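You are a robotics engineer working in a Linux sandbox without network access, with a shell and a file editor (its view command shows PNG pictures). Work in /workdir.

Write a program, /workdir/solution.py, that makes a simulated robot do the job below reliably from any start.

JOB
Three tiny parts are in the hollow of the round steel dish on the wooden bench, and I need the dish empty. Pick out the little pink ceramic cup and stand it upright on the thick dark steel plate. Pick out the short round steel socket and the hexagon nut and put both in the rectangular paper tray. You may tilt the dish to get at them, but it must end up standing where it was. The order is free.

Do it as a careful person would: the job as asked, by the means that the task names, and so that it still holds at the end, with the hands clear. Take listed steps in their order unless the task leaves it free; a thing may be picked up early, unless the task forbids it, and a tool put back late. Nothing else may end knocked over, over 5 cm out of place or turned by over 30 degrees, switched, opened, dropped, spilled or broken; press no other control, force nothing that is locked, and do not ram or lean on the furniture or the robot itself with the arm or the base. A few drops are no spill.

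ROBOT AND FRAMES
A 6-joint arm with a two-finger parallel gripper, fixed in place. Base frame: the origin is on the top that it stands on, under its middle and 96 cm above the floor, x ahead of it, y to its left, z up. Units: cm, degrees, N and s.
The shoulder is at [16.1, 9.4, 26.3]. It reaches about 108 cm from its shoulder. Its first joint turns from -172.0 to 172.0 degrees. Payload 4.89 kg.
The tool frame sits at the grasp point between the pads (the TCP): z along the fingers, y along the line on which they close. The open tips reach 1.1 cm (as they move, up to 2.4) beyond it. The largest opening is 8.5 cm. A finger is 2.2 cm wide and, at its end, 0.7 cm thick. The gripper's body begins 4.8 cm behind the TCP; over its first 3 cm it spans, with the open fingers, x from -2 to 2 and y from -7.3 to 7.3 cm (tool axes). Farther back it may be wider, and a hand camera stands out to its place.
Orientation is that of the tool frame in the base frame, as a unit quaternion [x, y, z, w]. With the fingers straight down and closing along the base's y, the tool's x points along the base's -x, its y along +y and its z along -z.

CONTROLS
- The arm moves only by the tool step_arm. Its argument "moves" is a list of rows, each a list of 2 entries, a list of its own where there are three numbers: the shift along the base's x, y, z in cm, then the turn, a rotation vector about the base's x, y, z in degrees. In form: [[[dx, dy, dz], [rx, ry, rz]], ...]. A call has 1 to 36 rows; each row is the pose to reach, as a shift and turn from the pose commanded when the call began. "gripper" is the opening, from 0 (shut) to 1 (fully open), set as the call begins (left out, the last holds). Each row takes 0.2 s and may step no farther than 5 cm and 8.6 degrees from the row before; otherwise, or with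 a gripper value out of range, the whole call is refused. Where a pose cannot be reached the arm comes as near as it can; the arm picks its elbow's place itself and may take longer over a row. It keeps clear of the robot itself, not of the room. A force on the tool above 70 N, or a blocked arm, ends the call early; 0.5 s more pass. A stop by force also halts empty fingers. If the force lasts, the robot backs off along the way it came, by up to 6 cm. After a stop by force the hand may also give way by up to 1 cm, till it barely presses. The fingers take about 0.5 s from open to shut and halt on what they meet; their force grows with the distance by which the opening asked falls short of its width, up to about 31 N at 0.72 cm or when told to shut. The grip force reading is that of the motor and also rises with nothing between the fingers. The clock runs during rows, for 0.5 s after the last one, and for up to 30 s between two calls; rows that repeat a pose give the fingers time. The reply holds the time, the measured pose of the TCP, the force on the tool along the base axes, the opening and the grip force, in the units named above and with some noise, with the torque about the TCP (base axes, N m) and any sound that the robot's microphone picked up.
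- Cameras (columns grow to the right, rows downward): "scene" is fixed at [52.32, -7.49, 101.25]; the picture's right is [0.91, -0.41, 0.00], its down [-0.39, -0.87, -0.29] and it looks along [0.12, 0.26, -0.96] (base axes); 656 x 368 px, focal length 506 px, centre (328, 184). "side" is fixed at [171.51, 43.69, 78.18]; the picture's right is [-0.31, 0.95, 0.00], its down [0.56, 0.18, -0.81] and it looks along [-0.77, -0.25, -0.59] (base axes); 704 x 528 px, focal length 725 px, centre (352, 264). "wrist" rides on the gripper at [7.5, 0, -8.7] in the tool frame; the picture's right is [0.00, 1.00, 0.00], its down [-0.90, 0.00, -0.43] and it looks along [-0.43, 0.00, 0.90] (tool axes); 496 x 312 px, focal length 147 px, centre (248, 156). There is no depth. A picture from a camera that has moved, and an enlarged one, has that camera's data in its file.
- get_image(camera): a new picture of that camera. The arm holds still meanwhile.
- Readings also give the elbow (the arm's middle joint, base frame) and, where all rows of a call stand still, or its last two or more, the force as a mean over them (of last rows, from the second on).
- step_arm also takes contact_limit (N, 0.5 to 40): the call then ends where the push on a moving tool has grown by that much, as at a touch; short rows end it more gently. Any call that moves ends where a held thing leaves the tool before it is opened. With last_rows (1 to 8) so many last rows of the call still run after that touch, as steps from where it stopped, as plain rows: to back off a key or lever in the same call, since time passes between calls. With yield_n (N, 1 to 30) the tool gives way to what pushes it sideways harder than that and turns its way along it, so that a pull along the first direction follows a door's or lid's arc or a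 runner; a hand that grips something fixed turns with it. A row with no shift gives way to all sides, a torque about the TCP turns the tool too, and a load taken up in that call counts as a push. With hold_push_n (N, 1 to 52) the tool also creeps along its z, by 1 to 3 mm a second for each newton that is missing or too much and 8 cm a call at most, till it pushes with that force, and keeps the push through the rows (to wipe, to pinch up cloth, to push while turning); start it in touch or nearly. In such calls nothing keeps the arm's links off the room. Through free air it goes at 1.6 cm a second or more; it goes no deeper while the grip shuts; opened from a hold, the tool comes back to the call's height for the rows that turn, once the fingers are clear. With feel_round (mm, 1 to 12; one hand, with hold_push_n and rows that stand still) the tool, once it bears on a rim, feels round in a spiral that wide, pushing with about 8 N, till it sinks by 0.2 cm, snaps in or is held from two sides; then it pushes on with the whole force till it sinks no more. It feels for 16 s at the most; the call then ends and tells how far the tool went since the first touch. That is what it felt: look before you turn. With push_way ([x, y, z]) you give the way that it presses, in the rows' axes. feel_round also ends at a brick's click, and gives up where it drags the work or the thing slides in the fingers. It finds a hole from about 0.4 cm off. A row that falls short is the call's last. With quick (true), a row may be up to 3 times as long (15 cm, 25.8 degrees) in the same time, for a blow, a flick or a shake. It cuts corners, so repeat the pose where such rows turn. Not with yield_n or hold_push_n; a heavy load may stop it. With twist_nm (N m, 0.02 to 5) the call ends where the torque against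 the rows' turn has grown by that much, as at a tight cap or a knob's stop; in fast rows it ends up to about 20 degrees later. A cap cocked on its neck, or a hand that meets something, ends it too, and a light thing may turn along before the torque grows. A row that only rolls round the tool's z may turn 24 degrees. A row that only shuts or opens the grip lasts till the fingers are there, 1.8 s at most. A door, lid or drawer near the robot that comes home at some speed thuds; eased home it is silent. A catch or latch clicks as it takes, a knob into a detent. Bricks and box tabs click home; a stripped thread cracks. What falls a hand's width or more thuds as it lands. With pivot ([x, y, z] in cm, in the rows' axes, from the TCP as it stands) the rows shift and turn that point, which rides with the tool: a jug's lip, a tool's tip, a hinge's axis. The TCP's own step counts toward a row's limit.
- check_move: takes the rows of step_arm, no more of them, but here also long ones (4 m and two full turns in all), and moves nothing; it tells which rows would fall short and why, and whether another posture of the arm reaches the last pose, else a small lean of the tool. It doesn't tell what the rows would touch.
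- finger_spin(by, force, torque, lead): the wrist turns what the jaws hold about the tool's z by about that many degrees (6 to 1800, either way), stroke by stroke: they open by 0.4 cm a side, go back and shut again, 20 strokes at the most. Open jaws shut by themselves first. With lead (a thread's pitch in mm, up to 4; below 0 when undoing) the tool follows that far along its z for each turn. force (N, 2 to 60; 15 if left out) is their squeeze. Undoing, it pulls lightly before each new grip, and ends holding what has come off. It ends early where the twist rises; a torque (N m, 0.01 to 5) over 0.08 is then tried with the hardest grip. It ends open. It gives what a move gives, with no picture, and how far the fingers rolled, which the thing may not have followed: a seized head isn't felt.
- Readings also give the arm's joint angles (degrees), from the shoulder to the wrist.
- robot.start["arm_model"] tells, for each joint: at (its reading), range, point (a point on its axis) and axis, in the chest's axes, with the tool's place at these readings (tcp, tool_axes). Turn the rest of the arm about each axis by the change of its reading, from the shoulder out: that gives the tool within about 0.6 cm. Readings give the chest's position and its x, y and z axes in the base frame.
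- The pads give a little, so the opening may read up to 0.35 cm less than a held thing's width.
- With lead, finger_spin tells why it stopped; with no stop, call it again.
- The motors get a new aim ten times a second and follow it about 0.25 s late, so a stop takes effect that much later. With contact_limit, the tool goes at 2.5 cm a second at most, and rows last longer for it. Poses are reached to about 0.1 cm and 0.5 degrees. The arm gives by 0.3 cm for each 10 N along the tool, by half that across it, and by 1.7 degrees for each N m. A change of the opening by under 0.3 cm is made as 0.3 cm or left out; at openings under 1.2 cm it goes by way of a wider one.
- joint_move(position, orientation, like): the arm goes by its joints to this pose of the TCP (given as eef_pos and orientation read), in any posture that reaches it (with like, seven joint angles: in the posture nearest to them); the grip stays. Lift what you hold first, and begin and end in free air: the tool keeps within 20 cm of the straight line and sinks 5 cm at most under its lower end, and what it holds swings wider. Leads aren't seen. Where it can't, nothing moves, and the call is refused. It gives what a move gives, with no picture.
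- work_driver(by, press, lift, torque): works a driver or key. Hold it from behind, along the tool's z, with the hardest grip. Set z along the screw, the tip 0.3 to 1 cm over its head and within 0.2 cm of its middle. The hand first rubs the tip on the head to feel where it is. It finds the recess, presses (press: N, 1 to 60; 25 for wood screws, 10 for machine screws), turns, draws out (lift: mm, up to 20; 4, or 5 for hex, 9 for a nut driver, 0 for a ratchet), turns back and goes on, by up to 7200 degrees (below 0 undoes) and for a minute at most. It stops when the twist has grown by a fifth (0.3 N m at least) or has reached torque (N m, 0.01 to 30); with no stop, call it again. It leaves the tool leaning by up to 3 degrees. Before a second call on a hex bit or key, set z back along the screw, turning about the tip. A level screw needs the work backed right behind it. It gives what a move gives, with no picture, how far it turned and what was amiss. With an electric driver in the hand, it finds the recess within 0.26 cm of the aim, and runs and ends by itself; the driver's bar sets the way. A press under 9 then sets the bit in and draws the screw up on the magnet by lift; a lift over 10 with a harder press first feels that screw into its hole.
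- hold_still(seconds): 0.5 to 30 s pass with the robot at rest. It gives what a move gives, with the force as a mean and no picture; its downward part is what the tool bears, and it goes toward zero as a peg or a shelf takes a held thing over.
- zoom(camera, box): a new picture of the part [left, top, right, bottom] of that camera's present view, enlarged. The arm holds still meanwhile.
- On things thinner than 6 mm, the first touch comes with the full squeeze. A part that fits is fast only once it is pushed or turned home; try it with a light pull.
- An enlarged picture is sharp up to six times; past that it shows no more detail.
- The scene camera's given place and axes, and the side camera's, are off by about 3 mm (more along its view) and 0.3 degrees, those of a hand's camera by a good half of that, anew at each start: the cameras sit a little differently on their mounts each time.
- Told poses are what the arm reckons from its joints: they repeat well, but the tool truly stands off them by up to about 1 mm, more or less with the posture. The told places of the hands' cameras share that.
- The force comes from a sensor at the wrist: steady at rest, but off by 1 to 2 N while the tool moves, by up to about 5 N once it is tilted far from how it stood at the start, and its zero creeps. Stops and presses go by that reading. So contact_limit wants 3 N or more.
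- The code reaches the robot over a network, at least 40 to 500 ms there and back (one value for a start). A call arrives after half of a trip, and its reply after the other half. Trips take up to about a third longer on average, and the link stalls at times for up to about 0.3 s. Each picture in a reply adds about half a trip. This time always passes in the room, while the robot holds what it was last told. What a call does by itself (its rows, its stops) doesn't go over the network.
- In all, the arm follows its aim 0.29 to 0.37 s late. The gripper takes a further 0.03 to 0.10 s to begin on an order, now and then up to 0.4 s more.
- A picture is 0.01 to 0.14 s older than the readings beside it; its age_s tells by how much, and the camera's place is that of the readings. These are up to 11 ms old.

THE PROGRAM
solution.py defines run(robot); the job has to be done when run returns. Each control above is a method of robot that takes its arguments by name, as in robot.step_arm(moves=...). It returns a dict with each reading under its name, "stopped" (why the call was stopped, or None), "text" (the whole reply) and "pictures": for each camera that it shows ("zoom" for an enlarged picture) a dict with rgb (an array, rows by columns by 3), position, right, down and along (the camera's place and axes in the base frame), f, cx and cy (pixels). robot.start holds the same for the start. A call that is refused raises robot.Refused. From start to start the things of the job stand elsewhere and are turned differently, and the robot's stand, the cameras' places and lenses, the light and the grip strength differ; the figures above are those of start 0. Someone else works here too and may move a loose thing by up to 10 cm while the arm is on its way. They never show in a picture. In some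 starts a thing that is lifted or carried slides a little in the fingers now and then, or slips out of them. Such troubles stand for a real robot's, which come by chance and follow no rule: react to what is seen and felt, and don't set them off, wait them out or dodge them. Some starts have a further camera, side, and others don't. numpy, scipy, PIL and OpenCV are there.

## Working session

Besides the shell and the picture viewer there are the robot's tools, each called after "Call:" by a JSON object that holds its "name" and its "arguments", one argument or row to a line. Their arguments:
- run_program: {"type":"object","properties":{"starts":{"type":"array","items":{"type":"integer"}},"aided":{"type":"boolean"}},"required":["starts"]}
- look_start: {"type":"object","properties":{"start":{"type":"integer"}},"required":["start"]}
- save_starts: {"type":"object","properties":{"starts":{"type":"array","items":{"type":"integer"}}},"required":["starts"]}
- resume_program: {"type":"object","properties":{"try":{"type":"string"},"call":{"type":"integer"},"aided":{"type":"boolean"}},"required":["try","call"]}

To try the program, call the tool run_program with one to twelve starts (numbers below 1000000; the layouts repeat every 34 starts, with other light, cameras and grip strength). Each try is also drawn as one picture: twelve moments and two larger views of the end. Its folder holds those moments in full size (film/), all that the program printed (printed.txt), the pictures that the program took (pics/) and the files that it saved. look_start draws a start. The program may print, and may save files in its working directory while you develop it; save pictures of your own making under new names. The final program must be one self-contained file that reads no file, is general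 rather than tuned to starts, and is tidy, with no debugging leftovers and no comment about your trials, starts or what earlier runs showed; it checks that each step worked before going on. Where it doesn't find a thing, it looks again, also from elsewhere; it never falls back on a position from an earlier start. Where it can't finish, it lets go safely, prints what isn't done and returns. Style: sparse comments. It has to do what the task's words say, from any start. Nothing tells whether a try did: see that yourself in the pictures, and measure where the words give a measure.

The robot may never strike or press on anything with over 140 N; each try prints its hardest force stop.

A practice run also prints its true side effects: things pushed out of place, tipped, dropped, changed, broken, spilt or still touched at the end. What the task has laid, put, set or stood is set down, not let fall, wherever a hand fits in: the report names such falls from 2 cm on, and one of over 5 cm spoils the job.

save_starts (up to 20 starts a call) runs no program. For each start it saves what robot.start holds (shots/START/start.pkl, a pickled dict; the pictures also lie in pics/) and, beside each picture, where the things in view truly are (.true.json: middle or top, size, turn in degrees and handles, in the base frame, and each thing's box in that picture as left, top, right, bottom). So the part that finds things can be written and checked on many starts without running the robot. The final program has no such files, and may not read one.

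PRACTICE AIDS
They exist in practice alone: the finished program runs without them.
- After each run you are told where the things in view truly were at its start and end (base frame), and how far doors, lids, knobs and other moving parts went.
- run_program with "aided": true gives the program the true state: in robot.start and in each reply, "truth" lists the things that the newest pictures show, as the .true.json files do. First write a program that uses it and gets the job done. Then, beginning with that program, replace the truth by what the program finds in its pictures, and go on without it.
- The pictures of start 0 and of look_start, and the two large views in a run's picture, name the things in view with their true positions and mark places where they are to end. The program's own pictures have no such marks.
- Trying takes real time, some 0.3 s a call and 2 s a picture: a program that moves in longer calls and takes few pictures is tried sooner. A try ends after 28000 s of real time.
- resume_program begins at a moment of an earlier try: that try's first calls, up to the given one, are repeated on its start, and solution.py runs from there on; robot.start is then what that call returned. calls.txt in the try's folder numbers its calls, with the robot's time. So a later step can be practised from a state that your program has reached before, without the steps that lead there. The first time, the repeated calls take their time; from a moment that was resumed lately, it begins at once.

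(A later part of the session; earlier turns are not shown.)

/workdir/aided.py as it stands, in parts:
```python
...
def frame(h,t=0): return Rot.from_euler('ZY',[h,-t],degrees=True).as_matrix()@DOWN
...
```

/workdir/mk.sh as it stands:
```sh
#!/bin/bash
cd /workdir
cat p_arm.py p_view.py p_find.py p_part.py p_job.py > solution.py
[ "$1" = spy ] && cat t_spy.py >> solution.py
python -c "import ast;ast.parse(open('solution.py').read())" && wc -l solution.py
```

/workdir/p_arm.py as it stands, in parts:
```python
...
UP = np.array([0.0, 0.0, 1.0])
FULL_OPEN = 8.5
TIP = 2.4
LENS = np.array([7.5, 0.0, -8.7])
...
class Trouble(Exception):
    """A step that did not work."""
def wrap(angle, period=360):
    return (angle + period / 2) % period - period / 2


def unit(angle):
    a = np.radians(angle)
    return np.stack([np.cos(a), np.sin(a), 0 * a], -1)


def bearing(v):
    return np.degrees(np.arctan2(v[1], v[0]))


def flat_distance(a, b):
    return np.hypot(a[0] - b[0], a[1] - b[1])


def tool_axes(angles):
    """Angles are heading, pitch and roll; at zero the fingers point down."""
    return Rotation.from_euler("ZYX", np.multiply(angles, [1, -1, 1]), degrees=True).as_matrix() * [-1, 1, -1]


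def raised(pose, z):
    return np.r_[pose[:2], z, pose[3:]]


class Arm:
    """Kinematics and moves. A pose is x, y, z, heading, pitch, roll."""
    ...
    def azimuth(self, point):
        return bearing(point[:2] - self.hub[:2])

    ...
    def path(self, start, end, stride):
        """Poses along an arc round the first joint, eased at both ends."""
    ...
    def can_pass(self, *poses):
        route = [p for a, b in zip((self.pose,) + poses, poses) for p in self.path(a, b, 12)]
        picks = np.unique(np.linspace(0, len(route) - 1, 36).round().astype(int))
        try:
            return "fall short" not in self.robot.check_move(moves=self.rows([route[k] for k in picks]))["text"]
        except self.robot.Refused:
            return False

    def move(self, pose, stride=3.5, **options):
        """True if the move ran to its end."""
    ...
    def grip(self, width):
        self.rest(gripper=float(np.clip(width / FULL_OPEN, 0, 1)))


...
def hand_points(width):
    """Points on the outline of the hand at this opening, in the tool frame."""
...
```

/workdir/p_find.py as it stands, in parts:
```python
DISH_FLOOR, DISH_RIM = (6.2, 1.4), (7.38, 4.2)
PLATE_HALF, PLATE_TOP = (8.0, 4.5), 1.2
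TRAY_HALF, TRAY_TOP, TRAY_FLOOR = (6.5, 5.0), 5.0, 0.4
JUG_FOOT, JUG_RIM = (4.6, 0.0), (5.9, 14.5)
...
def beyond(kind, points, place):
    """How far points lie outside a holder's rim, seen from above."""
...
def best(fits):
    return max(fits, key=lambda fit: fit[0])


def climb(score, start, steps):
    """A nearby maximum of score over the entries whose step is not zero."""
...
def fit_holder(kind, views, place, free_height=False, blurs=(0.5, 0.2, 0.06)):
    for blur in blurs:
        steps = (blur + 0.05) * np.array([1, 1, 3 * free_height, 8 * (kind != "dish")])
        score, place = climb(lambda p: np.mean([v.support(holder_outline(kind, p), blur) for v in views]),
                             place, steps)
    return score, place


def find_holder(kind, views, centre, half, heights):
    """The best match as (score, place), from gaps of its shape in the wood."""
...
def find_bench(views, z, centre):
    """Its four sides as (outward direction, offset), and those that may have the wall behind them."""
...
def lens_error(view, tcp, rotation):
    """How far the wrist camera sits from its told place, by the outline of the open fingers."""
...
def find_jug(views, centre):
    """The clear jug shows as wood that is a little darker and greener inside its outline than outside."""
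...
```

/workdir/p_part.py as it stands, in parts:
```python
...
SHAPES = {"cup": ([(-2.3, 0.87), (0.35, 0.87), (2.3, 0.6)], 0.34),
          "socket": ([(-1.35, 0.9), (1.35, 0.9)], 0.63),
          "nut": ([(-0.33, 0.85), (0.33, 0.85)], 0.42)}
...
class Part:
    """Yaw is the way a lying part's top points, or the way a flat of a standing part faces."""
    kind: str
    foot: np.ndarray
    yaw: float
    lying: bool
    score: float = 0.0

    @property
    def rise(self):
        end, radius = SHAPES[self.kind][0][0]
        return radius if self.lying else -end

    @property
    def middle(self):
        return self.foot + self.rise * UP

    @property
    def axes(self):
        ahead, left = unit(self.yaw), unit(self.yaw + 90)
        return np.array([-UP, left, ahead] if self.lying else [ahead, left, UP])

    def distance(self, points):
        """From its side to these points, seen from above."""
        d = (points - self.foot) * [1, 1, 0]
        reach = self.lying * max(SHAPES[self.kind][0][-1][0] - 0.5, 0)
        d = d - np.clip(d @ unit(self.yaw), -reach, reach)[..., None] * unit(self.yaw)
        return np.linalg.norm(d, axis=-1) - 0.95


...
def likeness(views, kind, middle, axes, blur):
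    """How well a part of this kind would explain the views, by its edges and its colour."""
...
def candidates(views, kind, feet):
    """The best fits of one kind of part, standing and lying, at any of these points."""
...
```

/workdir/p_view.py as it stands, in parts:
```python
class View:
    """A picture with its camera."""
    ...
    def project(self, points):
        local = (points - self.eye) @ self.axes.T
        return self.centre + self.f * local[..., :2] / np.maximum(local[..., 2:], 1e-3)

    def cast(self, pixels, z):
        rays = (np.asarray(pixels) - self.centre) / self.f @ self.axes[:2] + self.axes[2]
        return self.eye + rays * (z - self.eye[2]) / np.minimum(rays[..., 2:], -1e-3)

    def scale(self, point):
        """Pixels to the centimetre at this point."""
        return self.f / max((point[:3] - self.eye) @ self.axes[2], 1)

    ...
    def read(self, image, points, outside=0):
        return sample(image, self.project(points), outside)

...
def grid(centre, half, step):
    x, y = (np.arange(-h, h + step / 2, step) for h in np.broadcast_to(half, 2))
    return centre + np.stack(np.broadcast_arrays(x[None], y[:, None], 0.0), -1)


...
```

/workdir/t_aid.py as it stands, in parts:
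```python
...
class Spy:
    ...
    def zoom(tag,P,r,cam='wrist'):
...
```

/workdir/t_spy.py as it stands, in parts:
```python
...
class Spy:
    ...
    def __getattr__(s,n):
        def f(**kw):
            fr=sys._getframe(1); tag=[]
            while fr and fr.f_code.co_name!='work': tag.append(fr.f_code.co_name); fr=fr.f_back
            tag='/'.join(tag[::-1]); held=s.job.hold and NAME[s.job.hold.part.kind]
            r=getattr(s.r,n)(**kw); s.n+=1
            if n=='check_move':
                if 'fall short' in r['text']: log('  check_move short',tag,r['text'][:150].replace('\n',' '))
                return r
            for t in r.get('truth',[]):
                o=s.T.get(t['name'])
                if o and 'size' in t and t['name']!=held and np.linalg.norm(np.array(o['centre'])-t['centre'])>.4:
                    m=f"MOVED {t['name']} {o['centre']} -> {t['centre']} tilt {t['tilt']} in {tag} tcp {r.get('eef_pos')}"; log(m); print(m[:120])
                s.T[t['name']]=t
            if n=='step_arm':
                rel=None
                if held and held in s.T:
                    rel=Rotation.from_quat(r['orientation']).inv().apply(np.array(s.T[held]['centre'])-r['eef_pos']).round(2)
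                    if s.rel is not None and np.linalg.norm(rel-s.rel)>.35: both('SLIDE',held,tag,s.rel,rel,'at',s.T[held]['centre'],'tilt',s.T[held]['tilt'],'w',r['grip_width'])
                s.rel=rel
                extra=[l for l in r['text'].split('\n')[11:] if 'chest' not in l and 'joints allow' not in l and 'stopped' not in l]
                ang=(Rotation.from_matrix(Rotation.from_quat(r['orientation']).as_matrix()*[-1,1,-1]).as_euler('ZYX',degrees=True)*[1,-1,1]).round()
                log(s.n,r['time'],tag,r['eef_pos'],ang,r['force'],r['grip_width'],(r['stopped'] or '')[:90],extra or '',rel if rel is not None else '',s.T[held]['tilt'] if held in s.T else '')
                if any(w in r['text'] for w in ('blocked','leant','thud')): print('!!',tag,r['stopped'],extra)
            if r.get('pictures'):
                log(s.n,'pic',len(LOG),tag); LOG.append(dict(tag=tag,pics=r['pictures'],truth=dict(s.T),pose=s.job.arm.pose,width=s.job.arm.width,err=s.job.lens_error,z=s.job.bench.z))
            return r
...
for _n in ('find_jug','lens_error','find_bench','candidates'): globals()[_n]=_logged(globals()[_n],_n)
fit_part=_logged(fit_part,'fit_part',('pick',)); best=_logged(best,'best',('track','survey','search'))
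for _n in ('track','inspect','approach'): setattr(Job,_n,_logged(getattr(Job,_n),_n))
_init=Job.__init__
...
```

View /workdir/runs/009_start14/film.png

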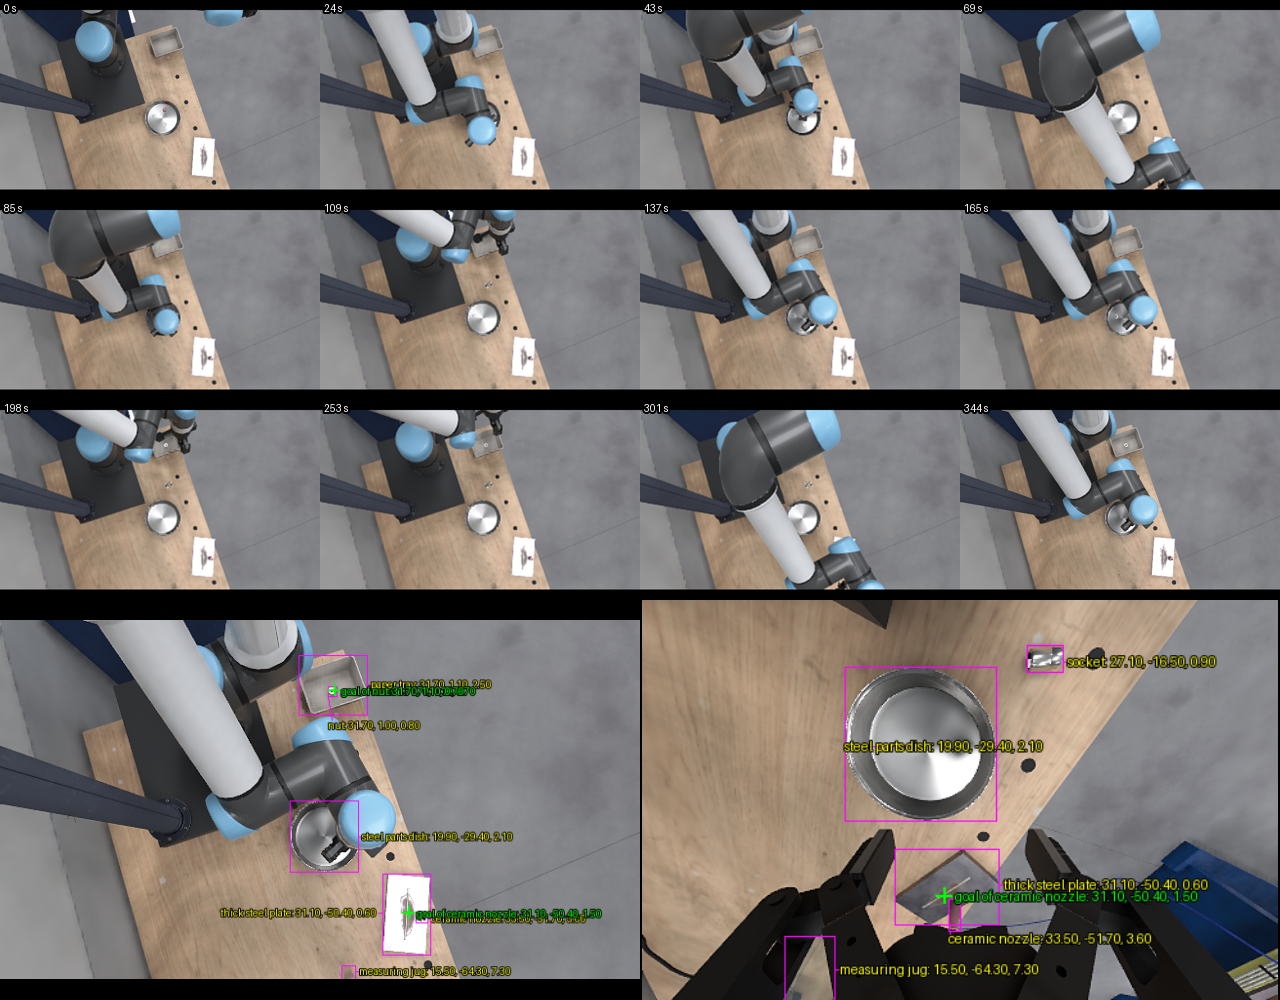

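```bash
cd /workdir && cat > p_job.py <<'EOF'


FLOORS = {"dish": DISH_FLOOR[1], "plate": PLATE_TOP, "tray": TRAY_FLOOR, "bench": 0.0}
TARGETS = {"cup": "plate", "socket": "tray", "nut": "tray"}
HOVER, WALL_GAP = 10.5, 0.8
HOLDER_SEEN, PART_SEEN, JUG_SEEN = 0.3, 0.22, 0.56


class Bench:
    """What is known to stand on the bench."""

    def __init__(self):
        self.z, self.jug = None, None
        self.holders, self.parts = {}, {}
        self.sides, self.walls, self.first_views = [], [], []

    def holder_of(self, point):
        return next((k for k, place in self.holders.items() if beyond(k, point, place) < -0.3), "bench")

    def kinds_in(self, holder):
        return [kind for kind, part in self.parts.items() if self.holder_of(part.foot) == holder]

    def done(self, kind):
        return kind in self.kinds_in(TARGETS[kind]) and not (kind == "cup" and self.parts[kind].lying)

    def bare(self, cells, margin):
        """Which cells of a grid lie this far from the edges and the holders, on wood that had no marks."""
        wood = np.max([ndimage.minimum_filter(view.read(view.wood, cells), 3) for view in self.first_views], axis=0)
        gaps = [offset - cells @ n for n, offset in self.sides]
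        gaps += [beyond(kind, cells, place) for kind, place in self.holders.items()]
        return (wood > 0.5) & (np.min(gaps, axis=0) > margin)

    def room(self, pose, width, skip=None):
        """The least gap between the hand and what rises from the bench."""
        points = pose[:3] + hand_points(width) @ tool_axes(pose[3:]).T
        height, gaps = points[:, 2] - self.z, []
        for kind, place in self.holders.items():
            out = beyond(kind, points, place)
            if kind == "plate":
                gaps.append(np.maximum(out, 8 * (height - PLATE_TOP) + 1))
            else:
                top = DISH_RIM[1] if kind == "dish" else TRAY_TOP
                inner_wall = np.interp(height, [FLOORS[kind], top], [-1.25, -0.3])
                gaps.append(np.max([inner_wall - out, out - 0.15, height - top], axis=0))
        for part in self.parts.values():
            if part.kind != skip:
                gaps.append(np.maximum(part.distance(points), points[:, 2] - part.foot[2] - 2 * part.rise))
        if self.jug is not None:
            # The slope makes up for the handle, whose side isn't known.
            gaps.append(np.maximum((flat_distance(points.T, self.jug) - 7) / 3, height - JUG_RIM[1]))
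        return np.min(gaps)

    def wall_gap(self, pose, links):
        hand = pose[:3] + hand_points(FULL_OPEN) @ tool_axes(pose[3:]).T
        return min((offset - max((hand @ n).max(), *(centre @ n + radius for centre, radius in links))
                    for n, offset in self.walls), default=np.inf)


@dataclass
class Hold:
    """A part in the fingers, with its middle and axes in the tool frame."""
    kind: str
    grasp: np.ndarray
    width: float
    middle: np.ndarray
    axes: np.ndarray

    @classmethod
    def of(cls, part, grasp, width=1.8):
        rotation = tool_axes(grasp[3:])
        return cls(part.kind, grasp, width, (part.middle - grasp[:3]) @ rotation, part.axes @ rotation)

    @property
    def opening(self):
        return round(self.width + 1.1, 1)

    @property
    def upright_pitch(self):
        """The hand's pitch at which the part would stand; None if it can't be stood from this grip."""
        x, y, z = self.axes[2]
        pitch = np.degrees(np.arctan2(-x, -z))
        return pitch if abs(y) < 0.3 and abs(pitch) < 52 else None

    def resting(self, spot, angles):
        """The pose at which the part, or else the hand, meets the ground at this spot."""
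        rotation, (end, radius) = tool_axes(angles), SHAPES[self.kind][0][0]
        middle, steep = rotation @ self.middle, min(abs(rotation[2] @ self.axes[2]), 1)
        part_below = radius * np.sqrt(1 - steep ** 2) - end * steep - middle[2]
        hand_below = -(hand_points(self.width) @ rotation[2]).min()
        return np.r_[(spot - middle)[:2], spot[2] + max(part_below, hand_below), angles]


def grasp_pose(part, heading, pitch, shift):
    """The pads' lowest corner stays just off the ground, and their overlap is centred on the part."""
    gap, tilt = 0.15 + 0.12 * part.rise, np.radians(abs(pitch)) + 1e-6
    bite = part.rise + 0.15 - gap
    ahead = min(bite / np.sin(tilt), 2.2) / np.cos(tilt) / 2 - bite * np.tan(tilt)
    side = 1 if pitch >= 0 else -1
    corner = part.foot + gap * UP + (shift - side * ahead) * unit(heading)
    if part.kind == "cup" and part.lying:
        corner -= 0.3 * (unit(part.yaw) @ unit(heading)) * unit(heading)
    return np.r_[corner - tool_axes([heading, pitch, 0]) @ [1.1 * side, 0, TIP], heading, pitch, 0]


def identify(views, kinds, feet, sure):
    """The parts that the views show at any of these points, each place given to its best match."""
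    found = {}
    fits = [part for kind in kinds for part in candidates(views, kind, feet)] if len(feet) else []
    for part in sorted(fits, key=lambda p: -p.belief):
        if part.belief > sure and part.kind not in found and all(p.distance(part.foot) > 0.4 for p in found.values()):
            found[part.kind] = part
    return found


class Job:
    def __init__(self, robot):
        self.robot, self.arm, self.bench = robot, Arm(robot), Bench()
        self.mount = View(robot.start["pictures"]["wrist"]), self.arm.pose[:3], self.arm.rotation
        self.lens_error, self.hold, self.last_held = np.zeros(3), None, {}

    # Moving

    def posture_gap(self, pose):
        links = self.arm.links(pose)
        return self.bench.wall_gap(pose, links) if links else -np.inf

    def way_to(self, goal):
        """The lowest way that keeps off everything, as a list of poses; None if there is none."""
        bench, here, width = self.bench, self.arm.pose, round(self.arm.width, 1)
        room = min(1.8, bench.room(here, width) - 0.2, bench.room(goal, width) - 0.2)
        gap = min(WALL_GAP - 0.4, self.posture_gap(here) - 0.3)
        for level in bench.z + np.array([HOVER, 14, 20, 26]):
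            way = [raised(p, level) for p in (here, goal) if p[2] < level - 0.5] + [goal]
            poses = [p for a, b in zip([here] + way, way) for p in self.arm.path(a, b, 3)]
            if all(bench.room(p, width) >= room for p in poses) and all(self.posture_gap(p) >= gap for p in poses[::2]):
                return way
        return None

    def feasible(self, options, width, skip=None):
        """The options (cost, pose) that leave hand and arm room, cheapest first."""
        rated = [(cost + 1.5 * max(0, 1 - room), pose) for cost, pose in options
                 if (room := self.bench.room(pose, width, skip)) > -0.15]
        rated.sort(key=lambda option: option[0])
        return (option for option in rated if self.posture_gap(option[1]) > WALL_GAP)

    def approach(self, options, width, skip=None):
        """Go to the best option, or hover over it if it lies low; None if there is no way to any."""
        for _, pose in itertools.islice(self.feasible(options, width, skip), 40):
            way = self.way_to(raised(pose, max(pose[2], self.bench.z + HOVER)))
            if way and self.arm.can_pass(*way, pose):
                for point in way:
                    self.go(point, 2.5 if self.hold else 3.5)
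                return pose
        return None

    def reach(self, pose, stride, **options):
        """False if the hand met something on the way."""
        arrived = self.arm.move(pose, stride, **options)
        if self.hold:
            self.last_held[self.hold.kind] = self.arm.pose[:3]
            if self.arm.width < 0.5:
                self.hold = None
                raise Trouble("it slipped from the fingers")
        if self.arm.blocked:
            self.bench.walls = [(n, offset - 2) for n, offset in self.bench.walls]
            raise Trouble("the arm met something")
        return arrived

    def go(self, pose, stride, **options):
        if not self.reach(pose, stride, **options):
            raise Trouble("a move was cut short")

    def rise(self):
        if self.arm.pose[2] < self.bench.z + HOVER - 0.5:
            self.reach(raised(self.arm.pose, self.bench.z + HOVER), 1.5)

    # Looking

    def picture(self, point=None, radius=None):
        """A wrist picture, enlarged round the point if a radius is given."""
        rotation = self.arm.rotation
        if radius is None:
            view = View(self.robot.get_image(camera="wrist")["pictures"]["wrist"])
        else:
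            first, tcp, axes = self.mount
            point = tcp + axes @ ((point[:3] - self.arm.pose[:3]) @ rotation)
            half = max(radius * first.scale(point), 20)
            middle = np.clip(first.project(point), 8, first.size - 8)
            box = np.clip([middle - half, middle + half], 0, first.size)
            view = View(self.robot.zoom(camera="wrist", box=[int(v) for v in box.flat])["pictures"]["zoom"])
        view.eye += rotation @ self.lens_error
        return view

    def look(self, point, radius=None, others=(), height=22, back=4):
        """Take a picture of this place from a stand that differs from the other views'."""
        out, point, options = self.arm.azimuth(point), np.r_[point[:2], self.bench.z + 1], []
        for pitch, roll in itertools.product((0, 10, 20, 30, 40, -12, -24), (0, -12, 12, -24, 24)):
            rotation = tool_axes([out, pitch, roll])
            for side, behind, above in itertools.product((-4, 4, 0, -9, 9), (0, 5, 10, 16, 24, -6, -12), (0, 5, 12)):
                lens = point + side * unit(out + 90) - (back + behind) * unit(out) + (height + above) * UP
                x, y, z = (point - lens) @ rotation
                if 0 < -x / z < 0.36 and abs(y / z) < 0.5 and all(np.linalg.norm(lens - v.eye) > 7 for v in others):
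                    cost = 0.1 * (abs(abs(side) - 4) + abs(behind) + above) + 0.02 * (abs(pitch) + abs(roll))
                    pose = np.r_[lens - rotation @ LENS, out, pitch, roll]
                    if pose[2] > self.bench.z + HOVER and self.bench.room(pose, FULL_OPEN) > 1.5:
                        options.append((cost + 0.002 * flat_distance(pose, self.arm.pose), pose))
        if self.approach(options, FULL_OPEN) is None:
            raise Trouble("there is no stand to look from")
        return self.picture(point, radius)

    def look_twice(self, point, radius, height=22):
        first = self.look(point, radius, height=height)
        return [first, self.look(point, radius, [first], height)]

    def fixed_views(self):
        names = [name for name in self.robot.start["pictures"] if name != "wrist"]
        return [View(self.robot.get_image(camera=name)["pictures"][name]) for name in names]

    def search(self, kind, views, centre, heights):
        score, place = best(find_holder(kind, [view], centre, 70, heights) for view in views)
        if score > HOLDER_SEEN:
            self.bench.holders[kind] = place
        return score > HOLDER_SEEN

    def map_bench(self, views):
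        bench, dish = self.bench, self.bench.holders["dish"]
        bench.first_views = views
        bench.sides, walls = find_bench(views, bench.z, dish)
        bench.walls = [(n, offset) for n, offset in walls if offset - self.arm.hub @ n > 15]
        score, jug = find_jug(views, dish[:3])
        bench.jug = jug if score > JUG_SEEN else None

    def survey(self):
        bench, scene = self.bench, View(self.robot.start["pictures"]["scene"])
        centre, views = scene.cast(scene.centre, 0), [scene]
        for turn in (0, 15, -15, None):
            if self.search("dish", views, centre, range(-20, 13, 4)):
                break
            if turn is None:
                raise Trouble("the dish was not found")
            out = self.arm.azimuth(centre) + turn
            self.arm.move(np.r_[self.arm.hub + 55 * unit(out) + 30 * UP, out, 15, 0])
            views = self.fixed_views() + [self.picture()]
        dish = bench.holders["dish"]
        bench.z = dish[2]
        self.map_bench(views)
        if self.arm.pose[2] < bench.z + 20:
            self.go(raised(self.arm.pose, bench.z + 21), 3.5)
        self.arm.grip(FULL_OPEN)
        overview = self.look(dish, height=33)
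        score, error = lens_error(overview, self.arm.pose[:3], self.arm.rotation)
        if score > 0.4:
            self.lens_error = error
            overview.eye += self.arm.rotation @ error
        close = self.look_twice(dish, 12, 28)
        score, dish = best(fit_holder("dish", close, dish + [0, 0, dz, 0], True) for dz in (-3, -1.5, 0, 1.5))
        if score < HOLDER_SEEN:
            raise Trouble("the dish could not be measured")
        bench.z, bench.holders["dish"] = dish[2], dish
        views = [scene, overview]
        for kind in ("plate", "tray"):
            for reach in (25, -25, None):
                if self.search(kind, views, dish, [bench.z]):
                    break
                if reach is None:
                    raise Trouble(f"the {kind} was not found")
                views += [self.look(dish[:3] + reach * unit(self.arm.azimuth(dish)), height=35)] + self.fixed_views()
        self.map_bench(views)
        views.append(self.look(bench.holders["plate"], height=35, back=14))
        self.track("plate", views[-1:])
        self.map_bench(views)

    def track(self, kind, views):
        """Find a holder again near where it was; returns how far it is from there."""
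        bench, old = self.bench, self.bench.holders[kind]
        guesses = [old, find_holder(kind, views, old, 12, [bench.z])[1]]
        score, place = best(fit_holder(kind, views, guess) for guess in guesses)
        if score < HOLDER_SEEN:
            return np.inf
        turn = wrap(place[3] - old[3], 180)
        if flat_distance(old, place) > 1:
            for part in (bench.parts[k] for k in bench.kinds_in(kind)):
                part.foot = place[:3] + Rotation.from_euler("z", turn, degrees=True).apply(part.foot - old[:3])
        bench.holders[kind] = place
        return flat_distance(old, place) + 0.05 * abs(turn)

    def inspect(self, holder, kinds, sure=PART_SEEN):
        """Look into a holder from two stands, and from a third if a part that should be there isn't seen."""
        bench, expected = self.bench, self.bench.kinds_in(holder)
        views = [self.look(bench.holders[holder], 10.5)]
        if self.track(holder, views) > 3:
            self.track(holder, [self.picture()])
            views = [self.look(bench.holders[holder], 10.5)]
        for _ in range(2):
            views.append(self.look(bench.holders[holder], 10.5, views))
            self.track(holder, views[-2:])
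            place = bench.holders[holder]
            feet = grid(place[:3] + FLOORS[holder] * UP, 9, 0.3).reshape(-1, 3)
            feet = feet[beyond(holder, feet, place) < (-0.3 if holder == "plate" else -1.5)]
            found = identify(views[-2:], {*kinds, *expected}, feet, sure)
            if all(kind in found for kind in expected):
                break
        bench.parts = {kind: part for kind, part in bench.parts.items() if kind not in expected} | found
        return found

    def scan(self, kind, centre, radius):
        """Look for a part on the open bench, where something has come to lie on bare wood."""
        views = self.look_twice(centre, radius + 2, 22 if radius < 10 else 28)
        cells = grid(np.r_[centre[:2], self.bench.z], radius * (1 if radius < 10 else 1.5), 0.3)
        covered = [ndimage.minimum_filter(view.read(view.wood, cells + 0.6 * UP, 1), 3) < 0.5 for view in views]
        feet = cells[self.bench.bare(cells, -0.5) & np.all(covered, axis=0)]
        feet = feet[[all(p.distance(foot) > 0.5 for p in self.bench.parts.values()) for foot in feet]]
        part = identify(views, [kind], feet, PART_SEEN * (1 if radius < 10 else 0.7)).get(kind)
        return part if radius < 10 or not part else self.scan(kind, part.foot, 4)

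    def locate(self, kind):
        """Look where the part was last, then in all holders, then round them."""
        bench = self.bench
        near = bench.parts[kind].foot if kind in bench.parts else self.last_held.get(kind, bench.holders["dish"][:3])
        places = [(holder, place) for holder, place in bench.holders.items()]
        places += [("bench", near)] + [("bench", place) for place in bench.holders.values()]
        places.sort(key=lambda p: flat_distance(p[1], near) + 12 * (p[0] != bench.holder_of(near)))
        for holder, place in places:
            if holder != "bench":
                self.inspect(holder, [k for k in TARGETS if k == kind or k not in bench.parts])
            else:
                bench.parts.pop(kind, None)
                if part := self.scan(kind, place, 15):
                    bench.parts[kind] = part
            if kind in bench.kinds_in(holder):
                return bench.parts[kind]
        raise Trouble("it was not found")

    def measure_hold(self):
        """See how the part sits in the fingers now; returns how far it has slid."""
        hold, tcp, rotation = self.hold, self.arm.pose[:3], self.arm.rotation
        if hold.kind == "nut":
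            return 0
        views = [self.picture(tcp + rotation @ hold.middle, 4.5)]

        def changed(down, ahead, tilt):
            turn = Rotation.from_euler("y", tilt, degrees=True).as_matrix()
            return hold.middle - down * rotation[2] + [ahead, 0, 0], hold.axes @ turn.T

        def score(change, blur):
            middle, axes = changed(*change)
            doubt = 0.01 * abs(change[0]) + 0.03 * abs(change[1]) + 0.0015 * abs(change[2])
            return likeness(views, hold.kind, tcp + rotation @ middle, axes @ rotation.T, blur) - doubt

        guesses = [np.array([down, 0, tilt]) for down in np.arange(-0.6, 2.5, 0.2) for tilt in (-20, -10, 0, 10, 20)]
        guesses.sort(key=lambda change: -score(change, 0.08))
        match, change = best(climb(lambda c: score(c, 0.04), guess, [0.1, 0.1, 4]) for guess in guesses[:4])
        if match < PART_SEEN:
            return 0
        hold.middle, hold.axes = changed(change[0], change[1], change[2] * (abs(change[2]) > 6))
        return np.hypot(*change[:2]) + 0.04 * abs(change[2])

    # Handling

    def plate_options(self, hold):
        """Spots beside the weld bead."""
        place = self.bench.holders["plate"]
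        for u, v, turn in itertools.product(np.linspace(-6, 6, 9), (-2.5, 2.5), (0, -25, 25, -60, 60, -90, 90)):
            spot = place[:3] + u * unit(place[3]) + v * unit(place[3] + 90) + PLATE_TOP * UP
            if hold.upright_pitch is not None:
                angles = [self.arm.azimuth(spot) + turn, hold.upright_pitch, 0]
                yield 0.004 * abs(turn) + 0.012 * u * u, hold.resting(spot, angles)

    def tray_options(self, hold):
        place, now = self.bench.holders["tray"], self.arm.pose[3]
        out, pitch = self.arm.azimuth(place), hold.grasp[4] if abs(hold.grasp[4]) < 20 else 0
        shifts = [u * unit(place[3]) + v * unit(place[3] + 90) for u in (-2.4, 0, 2.4) for v in (-1.8, 0, 1.8)]
        shifts = [s for s in shifts if all(p.distance(place[:3] + s) > 1.7 for p in self.bench.parts.values())]
        leans = [(0, 0)] + [(lean, way) for lean in (9, 17, 25) for way in (90, 135, 180, 225, 270)]
        for (lean, way), heading in itertools.product(leans, place[3] + np.arange(0, 360, 30)):
            turn = np.radians(out + way - heading)
            angles = [heading, lean * np.cos(turn) if lean else pitch, lean * np.sin(turn)]
            pose = hold.resting(place[:3] + TRAY_FLOOR * UP, angles)
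            cost = 0.03 * lean + 0.002 * abs(wrap(heading - out)) + 0.001 * abs(wrap(heading - now))
            for shift in shifts:
                yield cost + 0.3 * (not shift.any()), pose + np.r_[shift, 0, 0, 0]

    def bench_options(self, hold):
        """Free spots to stand the cup on, or else to lay it in line with the arm, for a better grip."""
        cells, pitch = grid(self.bench.holders["dish"][:3], 42, 1), hold.upright_pitch
        for spot in cells[::4, ::4][self.bench.bare(cells, 7)[::4, ::4]]:
            out, radius = self.arm.azimuth(spot), flat_distance(spot, self.arm.hub)
            for turn in (0, -45, 45, -90, 90) if 42 < radius < 75 else ():
                angles = [out + turn, pitch or 0, 0]
                if pitch is not None or abs(tool_axes(angles) @ hold.axes[2] @ unit(out)) > 0.8:
                    cost = 0.03 * abs(radius - 56) + 0.02 * flat_distance(spot, hold.grasp) + 0.003 * abs(turn)
                    yield cost, hold.resting(spot, angles)

    def grip_cost(self, part, heading, pitch):
        """What is left to do with a part after it has been taken this way."""
        if part.kind != "cup":
            return 0.02 * abs(pitch) if abs(pitch) < 25 else np.inf
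        hold = Hold.of(part, grasp_pose(part, heading, pitch, 0))
        option = next(self.feasible(self.plate_options(hold), hold.opening, "cup"), None)
        if option:
            return 0.02 * abs(pitch) + option[0]
        return 0.02 * abs(pitch) + (np.inf if not part.lying else 6 if hold.upright_pitch is None else 3)

    def grasp_options(self, part, endwise):
        out, costs = self.arm.azimuth(part.foot), {}
        if part.lying:
            turns = (90, 270) if endwise else (0, 180)
            pitches = (0, 12, -12, 22, -22) + (() if endwise else (40, 46, -45, -52, -58))
        else:
            turns, pitches = range(0, 360, 10), (0, 8, 16, 24, 31, 37, 42, -8, -16)
        for turn, pitch in itertools.product(turns, pitches):
            heading, key = part.yaw + turn, (turn * part.lying, pitch)
            if key not in costs:
                costs[key] = self.grip_cost(part, heading, pitch)
            skew = abs(wrap(turn - 30, 60)) * (part.kind == "nut" and not part.lying)
            for shift in (0, -0.3, 0.3, -0.6, 0.6) if costs[key] < np.inf else ():
                cost = costs[key] + 0.002 * abs(wrap(heading - out)) + 0.015 * skew + 0.9 * abs(shift)
                yield cost, grasp_pose(part, heading, pitch, shift)

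    def pick(self, part):
        arm, length = self.arm, -2 * SHAPES[part.kind][0][0][0]
        for endwise, width, spare in [(False, 1.8, 1.5), (False, 1.8, 0.8)] + [(True, length, 1.0)] * part.lying:
            arm.grip(width + spare)
            grasp = self.approach(self.grasp_options(part, endwise), round(width + spare, 1), part.kind)
            if grasp is not None:
                break
        else:
            raise Trouble("there is no room for the fingers")
        for above in (2 * part.rise + 1.5, 0):
            self.go(raised(grasp, grasp[2] + above), 1, contact_limit=4)
            seen = fit_part([self.picture(part.middle, 4)], part)
            if seen.score < 0.6 * PART_SEEN or flat_distance(seen.foot, part.foot) > 0.55:
                raise Trouble("it is no longer where it was")
            if above:
                grasp[:3] += (seen.foot - part.foot) @ arm.rotation[:, 1] * arm.rotation[:, 1]
        arm.grip(0)
        if not width - 0.5 < arm.width < width + 0.4:
            raise Trouble("the fingers missed it")
        self.hold = Hold.of(part, arm.pose, round(arm.width, 1))
        self.hold.middle[1] = 0
        del self.bench.parts[part.kind]
        self.rise()
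        if self.measure_hold() > 0.8:
            raise Trouble("it slid in the fingers")

    def put(self):
        hold, holder = self.hold, TARGETS[self.hold.kind]
        for _ in range(5):
            pose = self.approach((self.plate_options if holder == "plate" else self.tray_options)(hold), hold.opening)
            if pose is None:
                break
            slid = self.measure_hold()
            moved = self.track(holder, [self.picture(self.bench.holders[holder], 15)])
            if moved == np.inf:
                self.track(holder, [self.look(self.bench.holders[holder], height=28)])
            if moved < 0.4 and slid < 0.5 and self.set_down(pose):
                return
        pose = self.approach(self.bench_options(hold), hold.opening) if holder == "plate" else None
        if pose is None or not self.set_down(pose):
            raise Trouble("it could not be set down")

    def set_down(self, pose):
        """Lower the part until it is felt to rest, and let go; False if that isn't at about the right height."""
        arm, hold = self.arm, self.hold
        rests = (self.reach(raised(pose, pose[2] + 2.1), 1, contact_limit=4)
                 and not self.reach(raised(pose, pose[2] - 0.9), 0.25, contact_limit=3))
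        if rests:
            spot, axis = arm.pose[:3] + arm.rotation @ hold.middle, arm.rotation @ hold.axes[2]
            spot[2] = self.bench.z + FLOORS[self.bench.holder_of(spot)]
            arm.move(raised(arm.pose, arm.pose[2] + 0.12))
            arm.grip(hold.opening)
            self.hold = None
            self.last_held[hold.kind] = spot
            self.bench.parts[hold.kind] = Part(hold.kind, spot, bearing(axis), bool(axis[2] < 0.7))
        self.rise()
        if rests:
            arm.grip(FULL_OPEN)
        return rests

    def let_go(self):
        """Put a held part back where it was taken, and get the open hand clear."""
        for _ in range(3):
            try:
                if self.hold:
                    self.rise()
                    pose = self.approach([(0, self.hold.grasp)], self.hold.opening)
                    self.set_down(self.arm.pose if pose is None else pose)
                else:
                    self.arm.grip(max(self.arm.width + 0.8, 2.9))
                    self.rise()
                    self.arm.grip(FULL_OPEN)
                if not self.hold:
                    return
            except Trouble:
                continue
        raise Trouble("the hand could not be freed")

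    def work(self):
        bench, tries = self.bench, dict.fromkeys(TARGETS, 0)
        self.survey()
        for _ in range(3):
            while todo := [kind for kind in TARGETS if not bench.done(kind) and tries[kind] < 8]:
                kind = min(todo, key=lambda k: tries[k] // 3)
                tries[kind] += 1
                try:
                    part = self.locate(kind)
                    if not bench.done(kind):
                        self.pick(part)
                        self.put()
                        if bench.done(kind):
                            self.inspect(TARGETS[kind], [kind])
                except Trouble as trouble:
                    print(f"The {kind}: {trouble}.")
                    self.let_go()
            if not self.inspect("dish", TARGETS, 0.28):
                break


def run(robot):
    job = Job(robot)
    try:
        job.work()
    except (Trouble, robot.Refused) as trouble:
        print(f"Stopped: {trouble}.")
    left = [kind for kind in TARGETS if not job.bench.done(kind)]
    print(f"Not in place: {', '.join(left)}." if left else "Done.")
EOF
python - <<'EOF'
s=open('/workdir/p_part.py').read()
s=s.replace('''    @property
    def middle(self):''','''    @property
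    def belief(self):
        """Straight edges of other things look more like a lying part than like a standing one."""
        return self.score * (1 if not self.lying else 0.65 if self.kind == "nut" else 0.87)

    @property
    def middle(self):''')
open('/workdir/p_part.py','w').write(s)
s=open('/workdir/t_spy.py').read()
s=s.replace("s.job.hold.part.kind","s.job.hold.kind").replace("('track','inspect','approach')","('track','inspect','approach','measure_hold','scan')").replace("('track','survey','search')","('track','survey','search','measure_hold')")
s=s.replace("if s.rel is not None and np.linalg","if s.rel is not None and 'grip' not in tag and np.linalg")
s=s.replace("err=s.job.lens_error,","err=s.job.lens_error,hold=s.job.hold and dict(vars(s.job.hold)),")
s=s.replace("tag='/'.join(tag[::-1])","tag='/'.join(t for t in tag[::-1] if t not in ('g','go','reach','move','rest','picture'))")
open('/workdir/t_spy.py','w').write(s)
EOF
./mk.sh spy
```

```text
1095 solution.py
```

Call:
{"name": "run_program", "arguments": {
  "starts": [14,17,20,21,22,24,25,26],
  "aided": true
}}

```text
start 14: the program ran to its end; ended at 264 s after 182 calls; force stops 0; side effects: none; picture: runs/010_start14/film.png
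truly, at the start (base frame, cm): ceramic nozzle middle [21.9, -26.4, 3.8], turned -90.0 degrees; thick steel plate middle [31.1, -50.4, 0.6], turned 67.0 degrees; socket middle [19.9, -32.4, 2.8], turned -90.0 degrees; paper tray middle [31.7, 1.1, 2.5], turned -180.0 degrees; nut middle [16.9, -27.4, 1.8], turned -90.0 degrees
truly, at the end (base frame, cm): ceramic nozzle middle [33.4, -51.5, 3.6], turned -31.0 degrees; thick steel plate middle [31.1, -50.4, 0.6], turned 67.0 degrees; socket middle [33.7, 1.2, 1.8], turned 10.0 degrees; paper tray middle [31.7, 1.1, 2.5], turned -180.0 degrees; nut middle [29.1, 1.2, 0.8], turned -118.0 degrees; steel parts dish middle [19.9, -29.4, 2.1], turned -90.0 degrees; measuring jug middle [15.5, -64.3, 7.3], turned 90.0 degrees
The socket: it slid in the fingers.
The socket: it slid in the fingers.
The socket: it slipped from the fingers.
Done.

start 17: the program ran to its end; ended at 159 s after 113 calls; force stops 0; side effects: none; picture: runs/010_start17/film.png
truly, at the start (base frame, cm): ceramic nozzle middle [72.0, -2.5, -4.2], turned 0.0 degrees; thick steel plate middle [105.1, 9.8, -7.4], turned 96.0 degrees; socket middle [78.0, -4.5, -5.2], turned 0.0 degrees; paper tray middle [50.8, -11.9, -5.5], turned 127.0 degrees; nut middle [73.0, -7.5, -6.2], turned 0.0 degrees; steel parts dish middle [75.0, -4.5, -5.9], turned 0.0 degrees
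truly, at the end (base frame, cm): ceramic nozzle middle [102.7, 9.4, -4.4], turned 26.0 degrees; thick steel plate middle [105.1, 9.8, -7.4], turned 96.0 degrees; socket middle [52.2, -11.0, -6.2], turned 38.0 degrees; paper tray middle [50.8, -11.9, -5.5], turned 127.0 degrees; nut middle [49.3, -13.0, -7.2], turned -22.0 degrees; steel parts dish middle [75.0, -4.5, -5.9], turned 0.0 degrees; measuring jug middle [110.0, -8.9, -0.7], turned 180.0 degrees
Done.

start 20: the program ran to its end; ended at 212 s after 143 calls; force stops 0; side effects: none; picture: runs/010_start20/film.png
truly, at the start (base frame, cm): ceramic nozzle middle [76.7, 22.0, -4.2], turned 0.0 degrees; thick steel plate middle [93.8, 20.0, -7.4], turned -90.0 degrees; socket middle [82.7, 20.0, -5.2], turned 0.0 degrees; paper tray middle [46.7, 28.8, -5.5], turned 108.0 degrees; nut middle [77.7, 17.0, -6.2], turned 0.0 degrees; steel parts dish middle [79.7, 20.0, -5.9], turned 0.0 degrees
truly, at the end (base frame, cm): ceramic nozzle middle [91.4, 19.8, -4.4], turned 44.0 degrees; thick steel plate middle [93.8, 20.0, -7.4], turned -90.0 degrees; socket middle [44.8, 28.3, -6.8], turned -71.0 degrees; paper tray middle [46.7, 28.8, -5.5], turned 108.0 degrees; nut middle [48.4, 29.3, -7.2], turned -42.0 degrees; steel parts dish middle [79.7, 20.0, -5.9], turned 0.0 degrees; right fitting bench drawer middle [82.8, 14.6, -21.9], slid to 0.0 (shut 0.0, open 38.5); measuring jug middle [114.6, 15.6, -0.7], turned 180.0 degrees
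truly, parts that move: right fitting bench drawer slides from 0 (shut) to 385 (open) mm: 0 at the start, 0 to 0 on the way, 0 at the end
SLIDE socket put/approach [-0.11  0.    1.42] [-6.26 -3.12  9.86] at [67.3, 26.8, -7.2] tilt 90 w 0.0
The socket: it slipped from the fingers.
Done.

start 21: the program ran to its end; ended at 162 s after 117 calls; force stops 0; side effects: none; picture: runs/010_start21/film.png
truly, at the start (base frame, cm): ceramic nozzle middle [77.2, 22.0, -4.2], turned 0.0 degrees; thick steel plate middle [103.6, 31.4, -7.4], turned -39.0 degrees; socket middle [83.2, 20.0, -5.2], turned 0.0 degrees; paper tray middle [72.0, 1.4, -5.5], turned 94.0 degrees; nut middle [78.2, 17.0, -6.2], turned 0.0 degrees; steel parts dish middle [80.2, 20.0, -5.9], turned 0.0 degrees
truly, at the end (base frame, cm): ceramic nozzle middle [102.0, 29.2, -4.4], turned 47.0 degrees; thick steel plate middle [103.6, 31.4, -7.4], turned -39.0 degrees; socket middle [73.6, 1.5, -6.2], turned -6.0 degrees; paper tray middle [72.0, 1.4, -5.5], turned 94.0 degrees; nut middle [70.2, 1.2, -7.2], turned -57.0 degrees; steel parts dish middle [80.2, 20.0, -5.9], turned 0.0 degrees; right fitting bench drawer middle [82.8, 14.6, -21.9], slid to 0.0 (shut 0.0, open 38.5); measuring jug middle [115.1, 15.6, -0.7], turned 180.0 degrees
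truly, parts that move: right fitting bench drawer slides from 0 (shut) to 385 (open) mm: 0 at the start, 0 to 0 on the way, 0 at the end
Done.

start 22: the program ran to its end; ended at 161 s after 117 calls; force stops 0; side effects: none; picture: runs/010_start22/film.png
truly, at the start (base frame, cm): ceramic nozzle middle [72.0, 16.7, -4.2], turned 0.0 degrees; thick steel plate middle [100.4, 27.8, -7.4], turned -42.0 degrees; socket middle [78.0, 14.7, -5.2], turned 0.0 degrees; paper tray middle [63.3, 29.8, -5.5], turned 172.0 degrees; nut middle [73.0, 11.7, -6.2], turned 0.0 degrees; steel parts dish middle [75.0, 14.7, -5.9], turned 0.0 degrees
truly, at the end (base frame, cm): ceramic nozzle middle [96.5, 27.8, -4.4], turned 49.0 degrees; thick steel plate middle [100.4, 27.8, -7.4], turned -42.0 degrees; socket middle [63.5, 31.4, -6.2], turned 73.0 degrees; paper tray middle [63.3, 29.8, -5.5], turned 172.0 degrees; nut middle [63.0, 27.9, -7.2], turned 21.0 degrees; steel parts dish middle [75.0, 14.7, -5.9], turned 0.0 degrees; measuring jug middle [110.0, 10.3, -0.7], turned 180.0 degrees
Done.

start 24: the program ran to its end; ended at 167 s after 117 calls; force stops 0; side effects: none; picture: runs/010_start24/film.png
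truly, at the start (base frame, cm): ceramic nozzle middle [72.0, 13.2, -4.2], turned 0.0 degrees; thick steel plate middle [93.6, 26.2, -7.4], turned -87.0 degrees; socket middle [78.0, 11.2, -5.2], turned 0.0 degrees; paper tray middle [46.2, -7.2, -5.5], turned -74.0 degrees; nut middle [73.0, 8.2, -6.2], turned 0.0 degrees
truly, at the end (base frame, cm): ceramic nozzle middle [91.1, 26.0, -4.4], turned 48.0 degrees; thick steel plate middle [93.6, 26.2, -7.4], turned -87.0 degrees; socket middle [47.8, -6.7, -6.2], turned 7.0 degrees; paper tray middle [46.2, -7.2, -5.5], turned -74.0 degrees; nut middle [44.4, -7.7, -7.2], turned -44.0 degrees; steel parts dish middle [75.0, 11.2, -5.9], turned 0.0 degrees; measuring jug middle [110.0, 6.8, -0.7], turned 180.0 degrees
Done.

start 25: the program ran to its end; ended at 175 s after 117 calls; force stops 0; side effects: none; picture: runs/010_start25/film.png
truly, at the start (base frame, cm): ceramic nozzle middle [79.1, 17.0, -4.2], turned 0.0 degrees; thick steel plate middle [99.3, 9.7, -7.4], turned 72.0 degrees; socket middle [85.1, 15.0, -5.2], turned 0.0 degrees; paper tray middle [58.9, 22.2, -5.5], turned 36.0 degrees; nut middle [80.1, 12.0, -6.2], turned 0.0 degrees
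truly, at the end (base frame, cm): ceramic nozzle middle [96.8, 10.5, -4.4], turned 38.0 degrees; thick steel plate middle [99.3, 9.7, -7.4], turned 72.0 degrees; socket middle [59.7, 20.9, -6.2], turned -64.0 degrees; paper tray middle [58.9, 22.2, -5.5], turned 36.0 degrees; nut middle [57.8, 23.6, -7.2], turned -114.0 degrees; steel parts dish middle [82.1, 15.0, -5.9], turned 0.0 degrees; right fitting bench drawer middle [82.8, 9.6, -21.9], slid to 0.0 (shut 0.0, open 38.5); measuring jug middle [117.1, 10.6, -0.7], turned 180.0 degrees
truly, parts that move: right fitting bench drawer slides from 0 (shut) to 385 (open) mm: 0 at the start, 0 to 0 on the way, 0 at the end
Done.

start 26: the program ran to its end; ended at 184 s after 117 calls; force stops 0; side effects: none; picture: runs/010_start26/film.png
truly, at the start (base frame, cm): ceramic nozzle middle [82.1, 22.0, -4.2], turned 0.0 degrees; thick steel plate middle [105.1, 25.0, -7.4], turned 90.0 degrees; socket middle [88.1, 20.0, -5.2], turned 0.0 degrees; paper tray middle [60.2, -3.5, -5.5], turned 4.0 degrees; nut middle [83.1, 17.0, -6.2], turned 0.0 degrees
truly, at the end (base frame, cm): ceramic nozzle middle [102.7, 24.9, -4.4], turned 45.0 degrees; thick steel plate middle [105.1, 25.0, -7.4], turned 90.0 degrees; socket middle [60.3, -5.1, -6.2], turned -96.0 degrees; paper tray middle [60.2, -3.5, -5.5], turned 4.0 degrees; nut middle [60.0, -1.7, -7.2], turned 33.0 degrees; steel parts dish middle [85.1, 20.0, -5.9], turned 0.0 degrees; right fitting bench drawer middle [87.8, 14.6, -21.9], slid to 0.0 (shut 0.0, open 38.5); measuring jug middle [120.0, 15.6, -0.7], turned 180.0 degrees
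truly, parts that move: right fitting bench drawer slides from 0 (shut) to 385 (open) mm: 0 at the start, 0 to 0 on the way, 0 at the end
Done.
```

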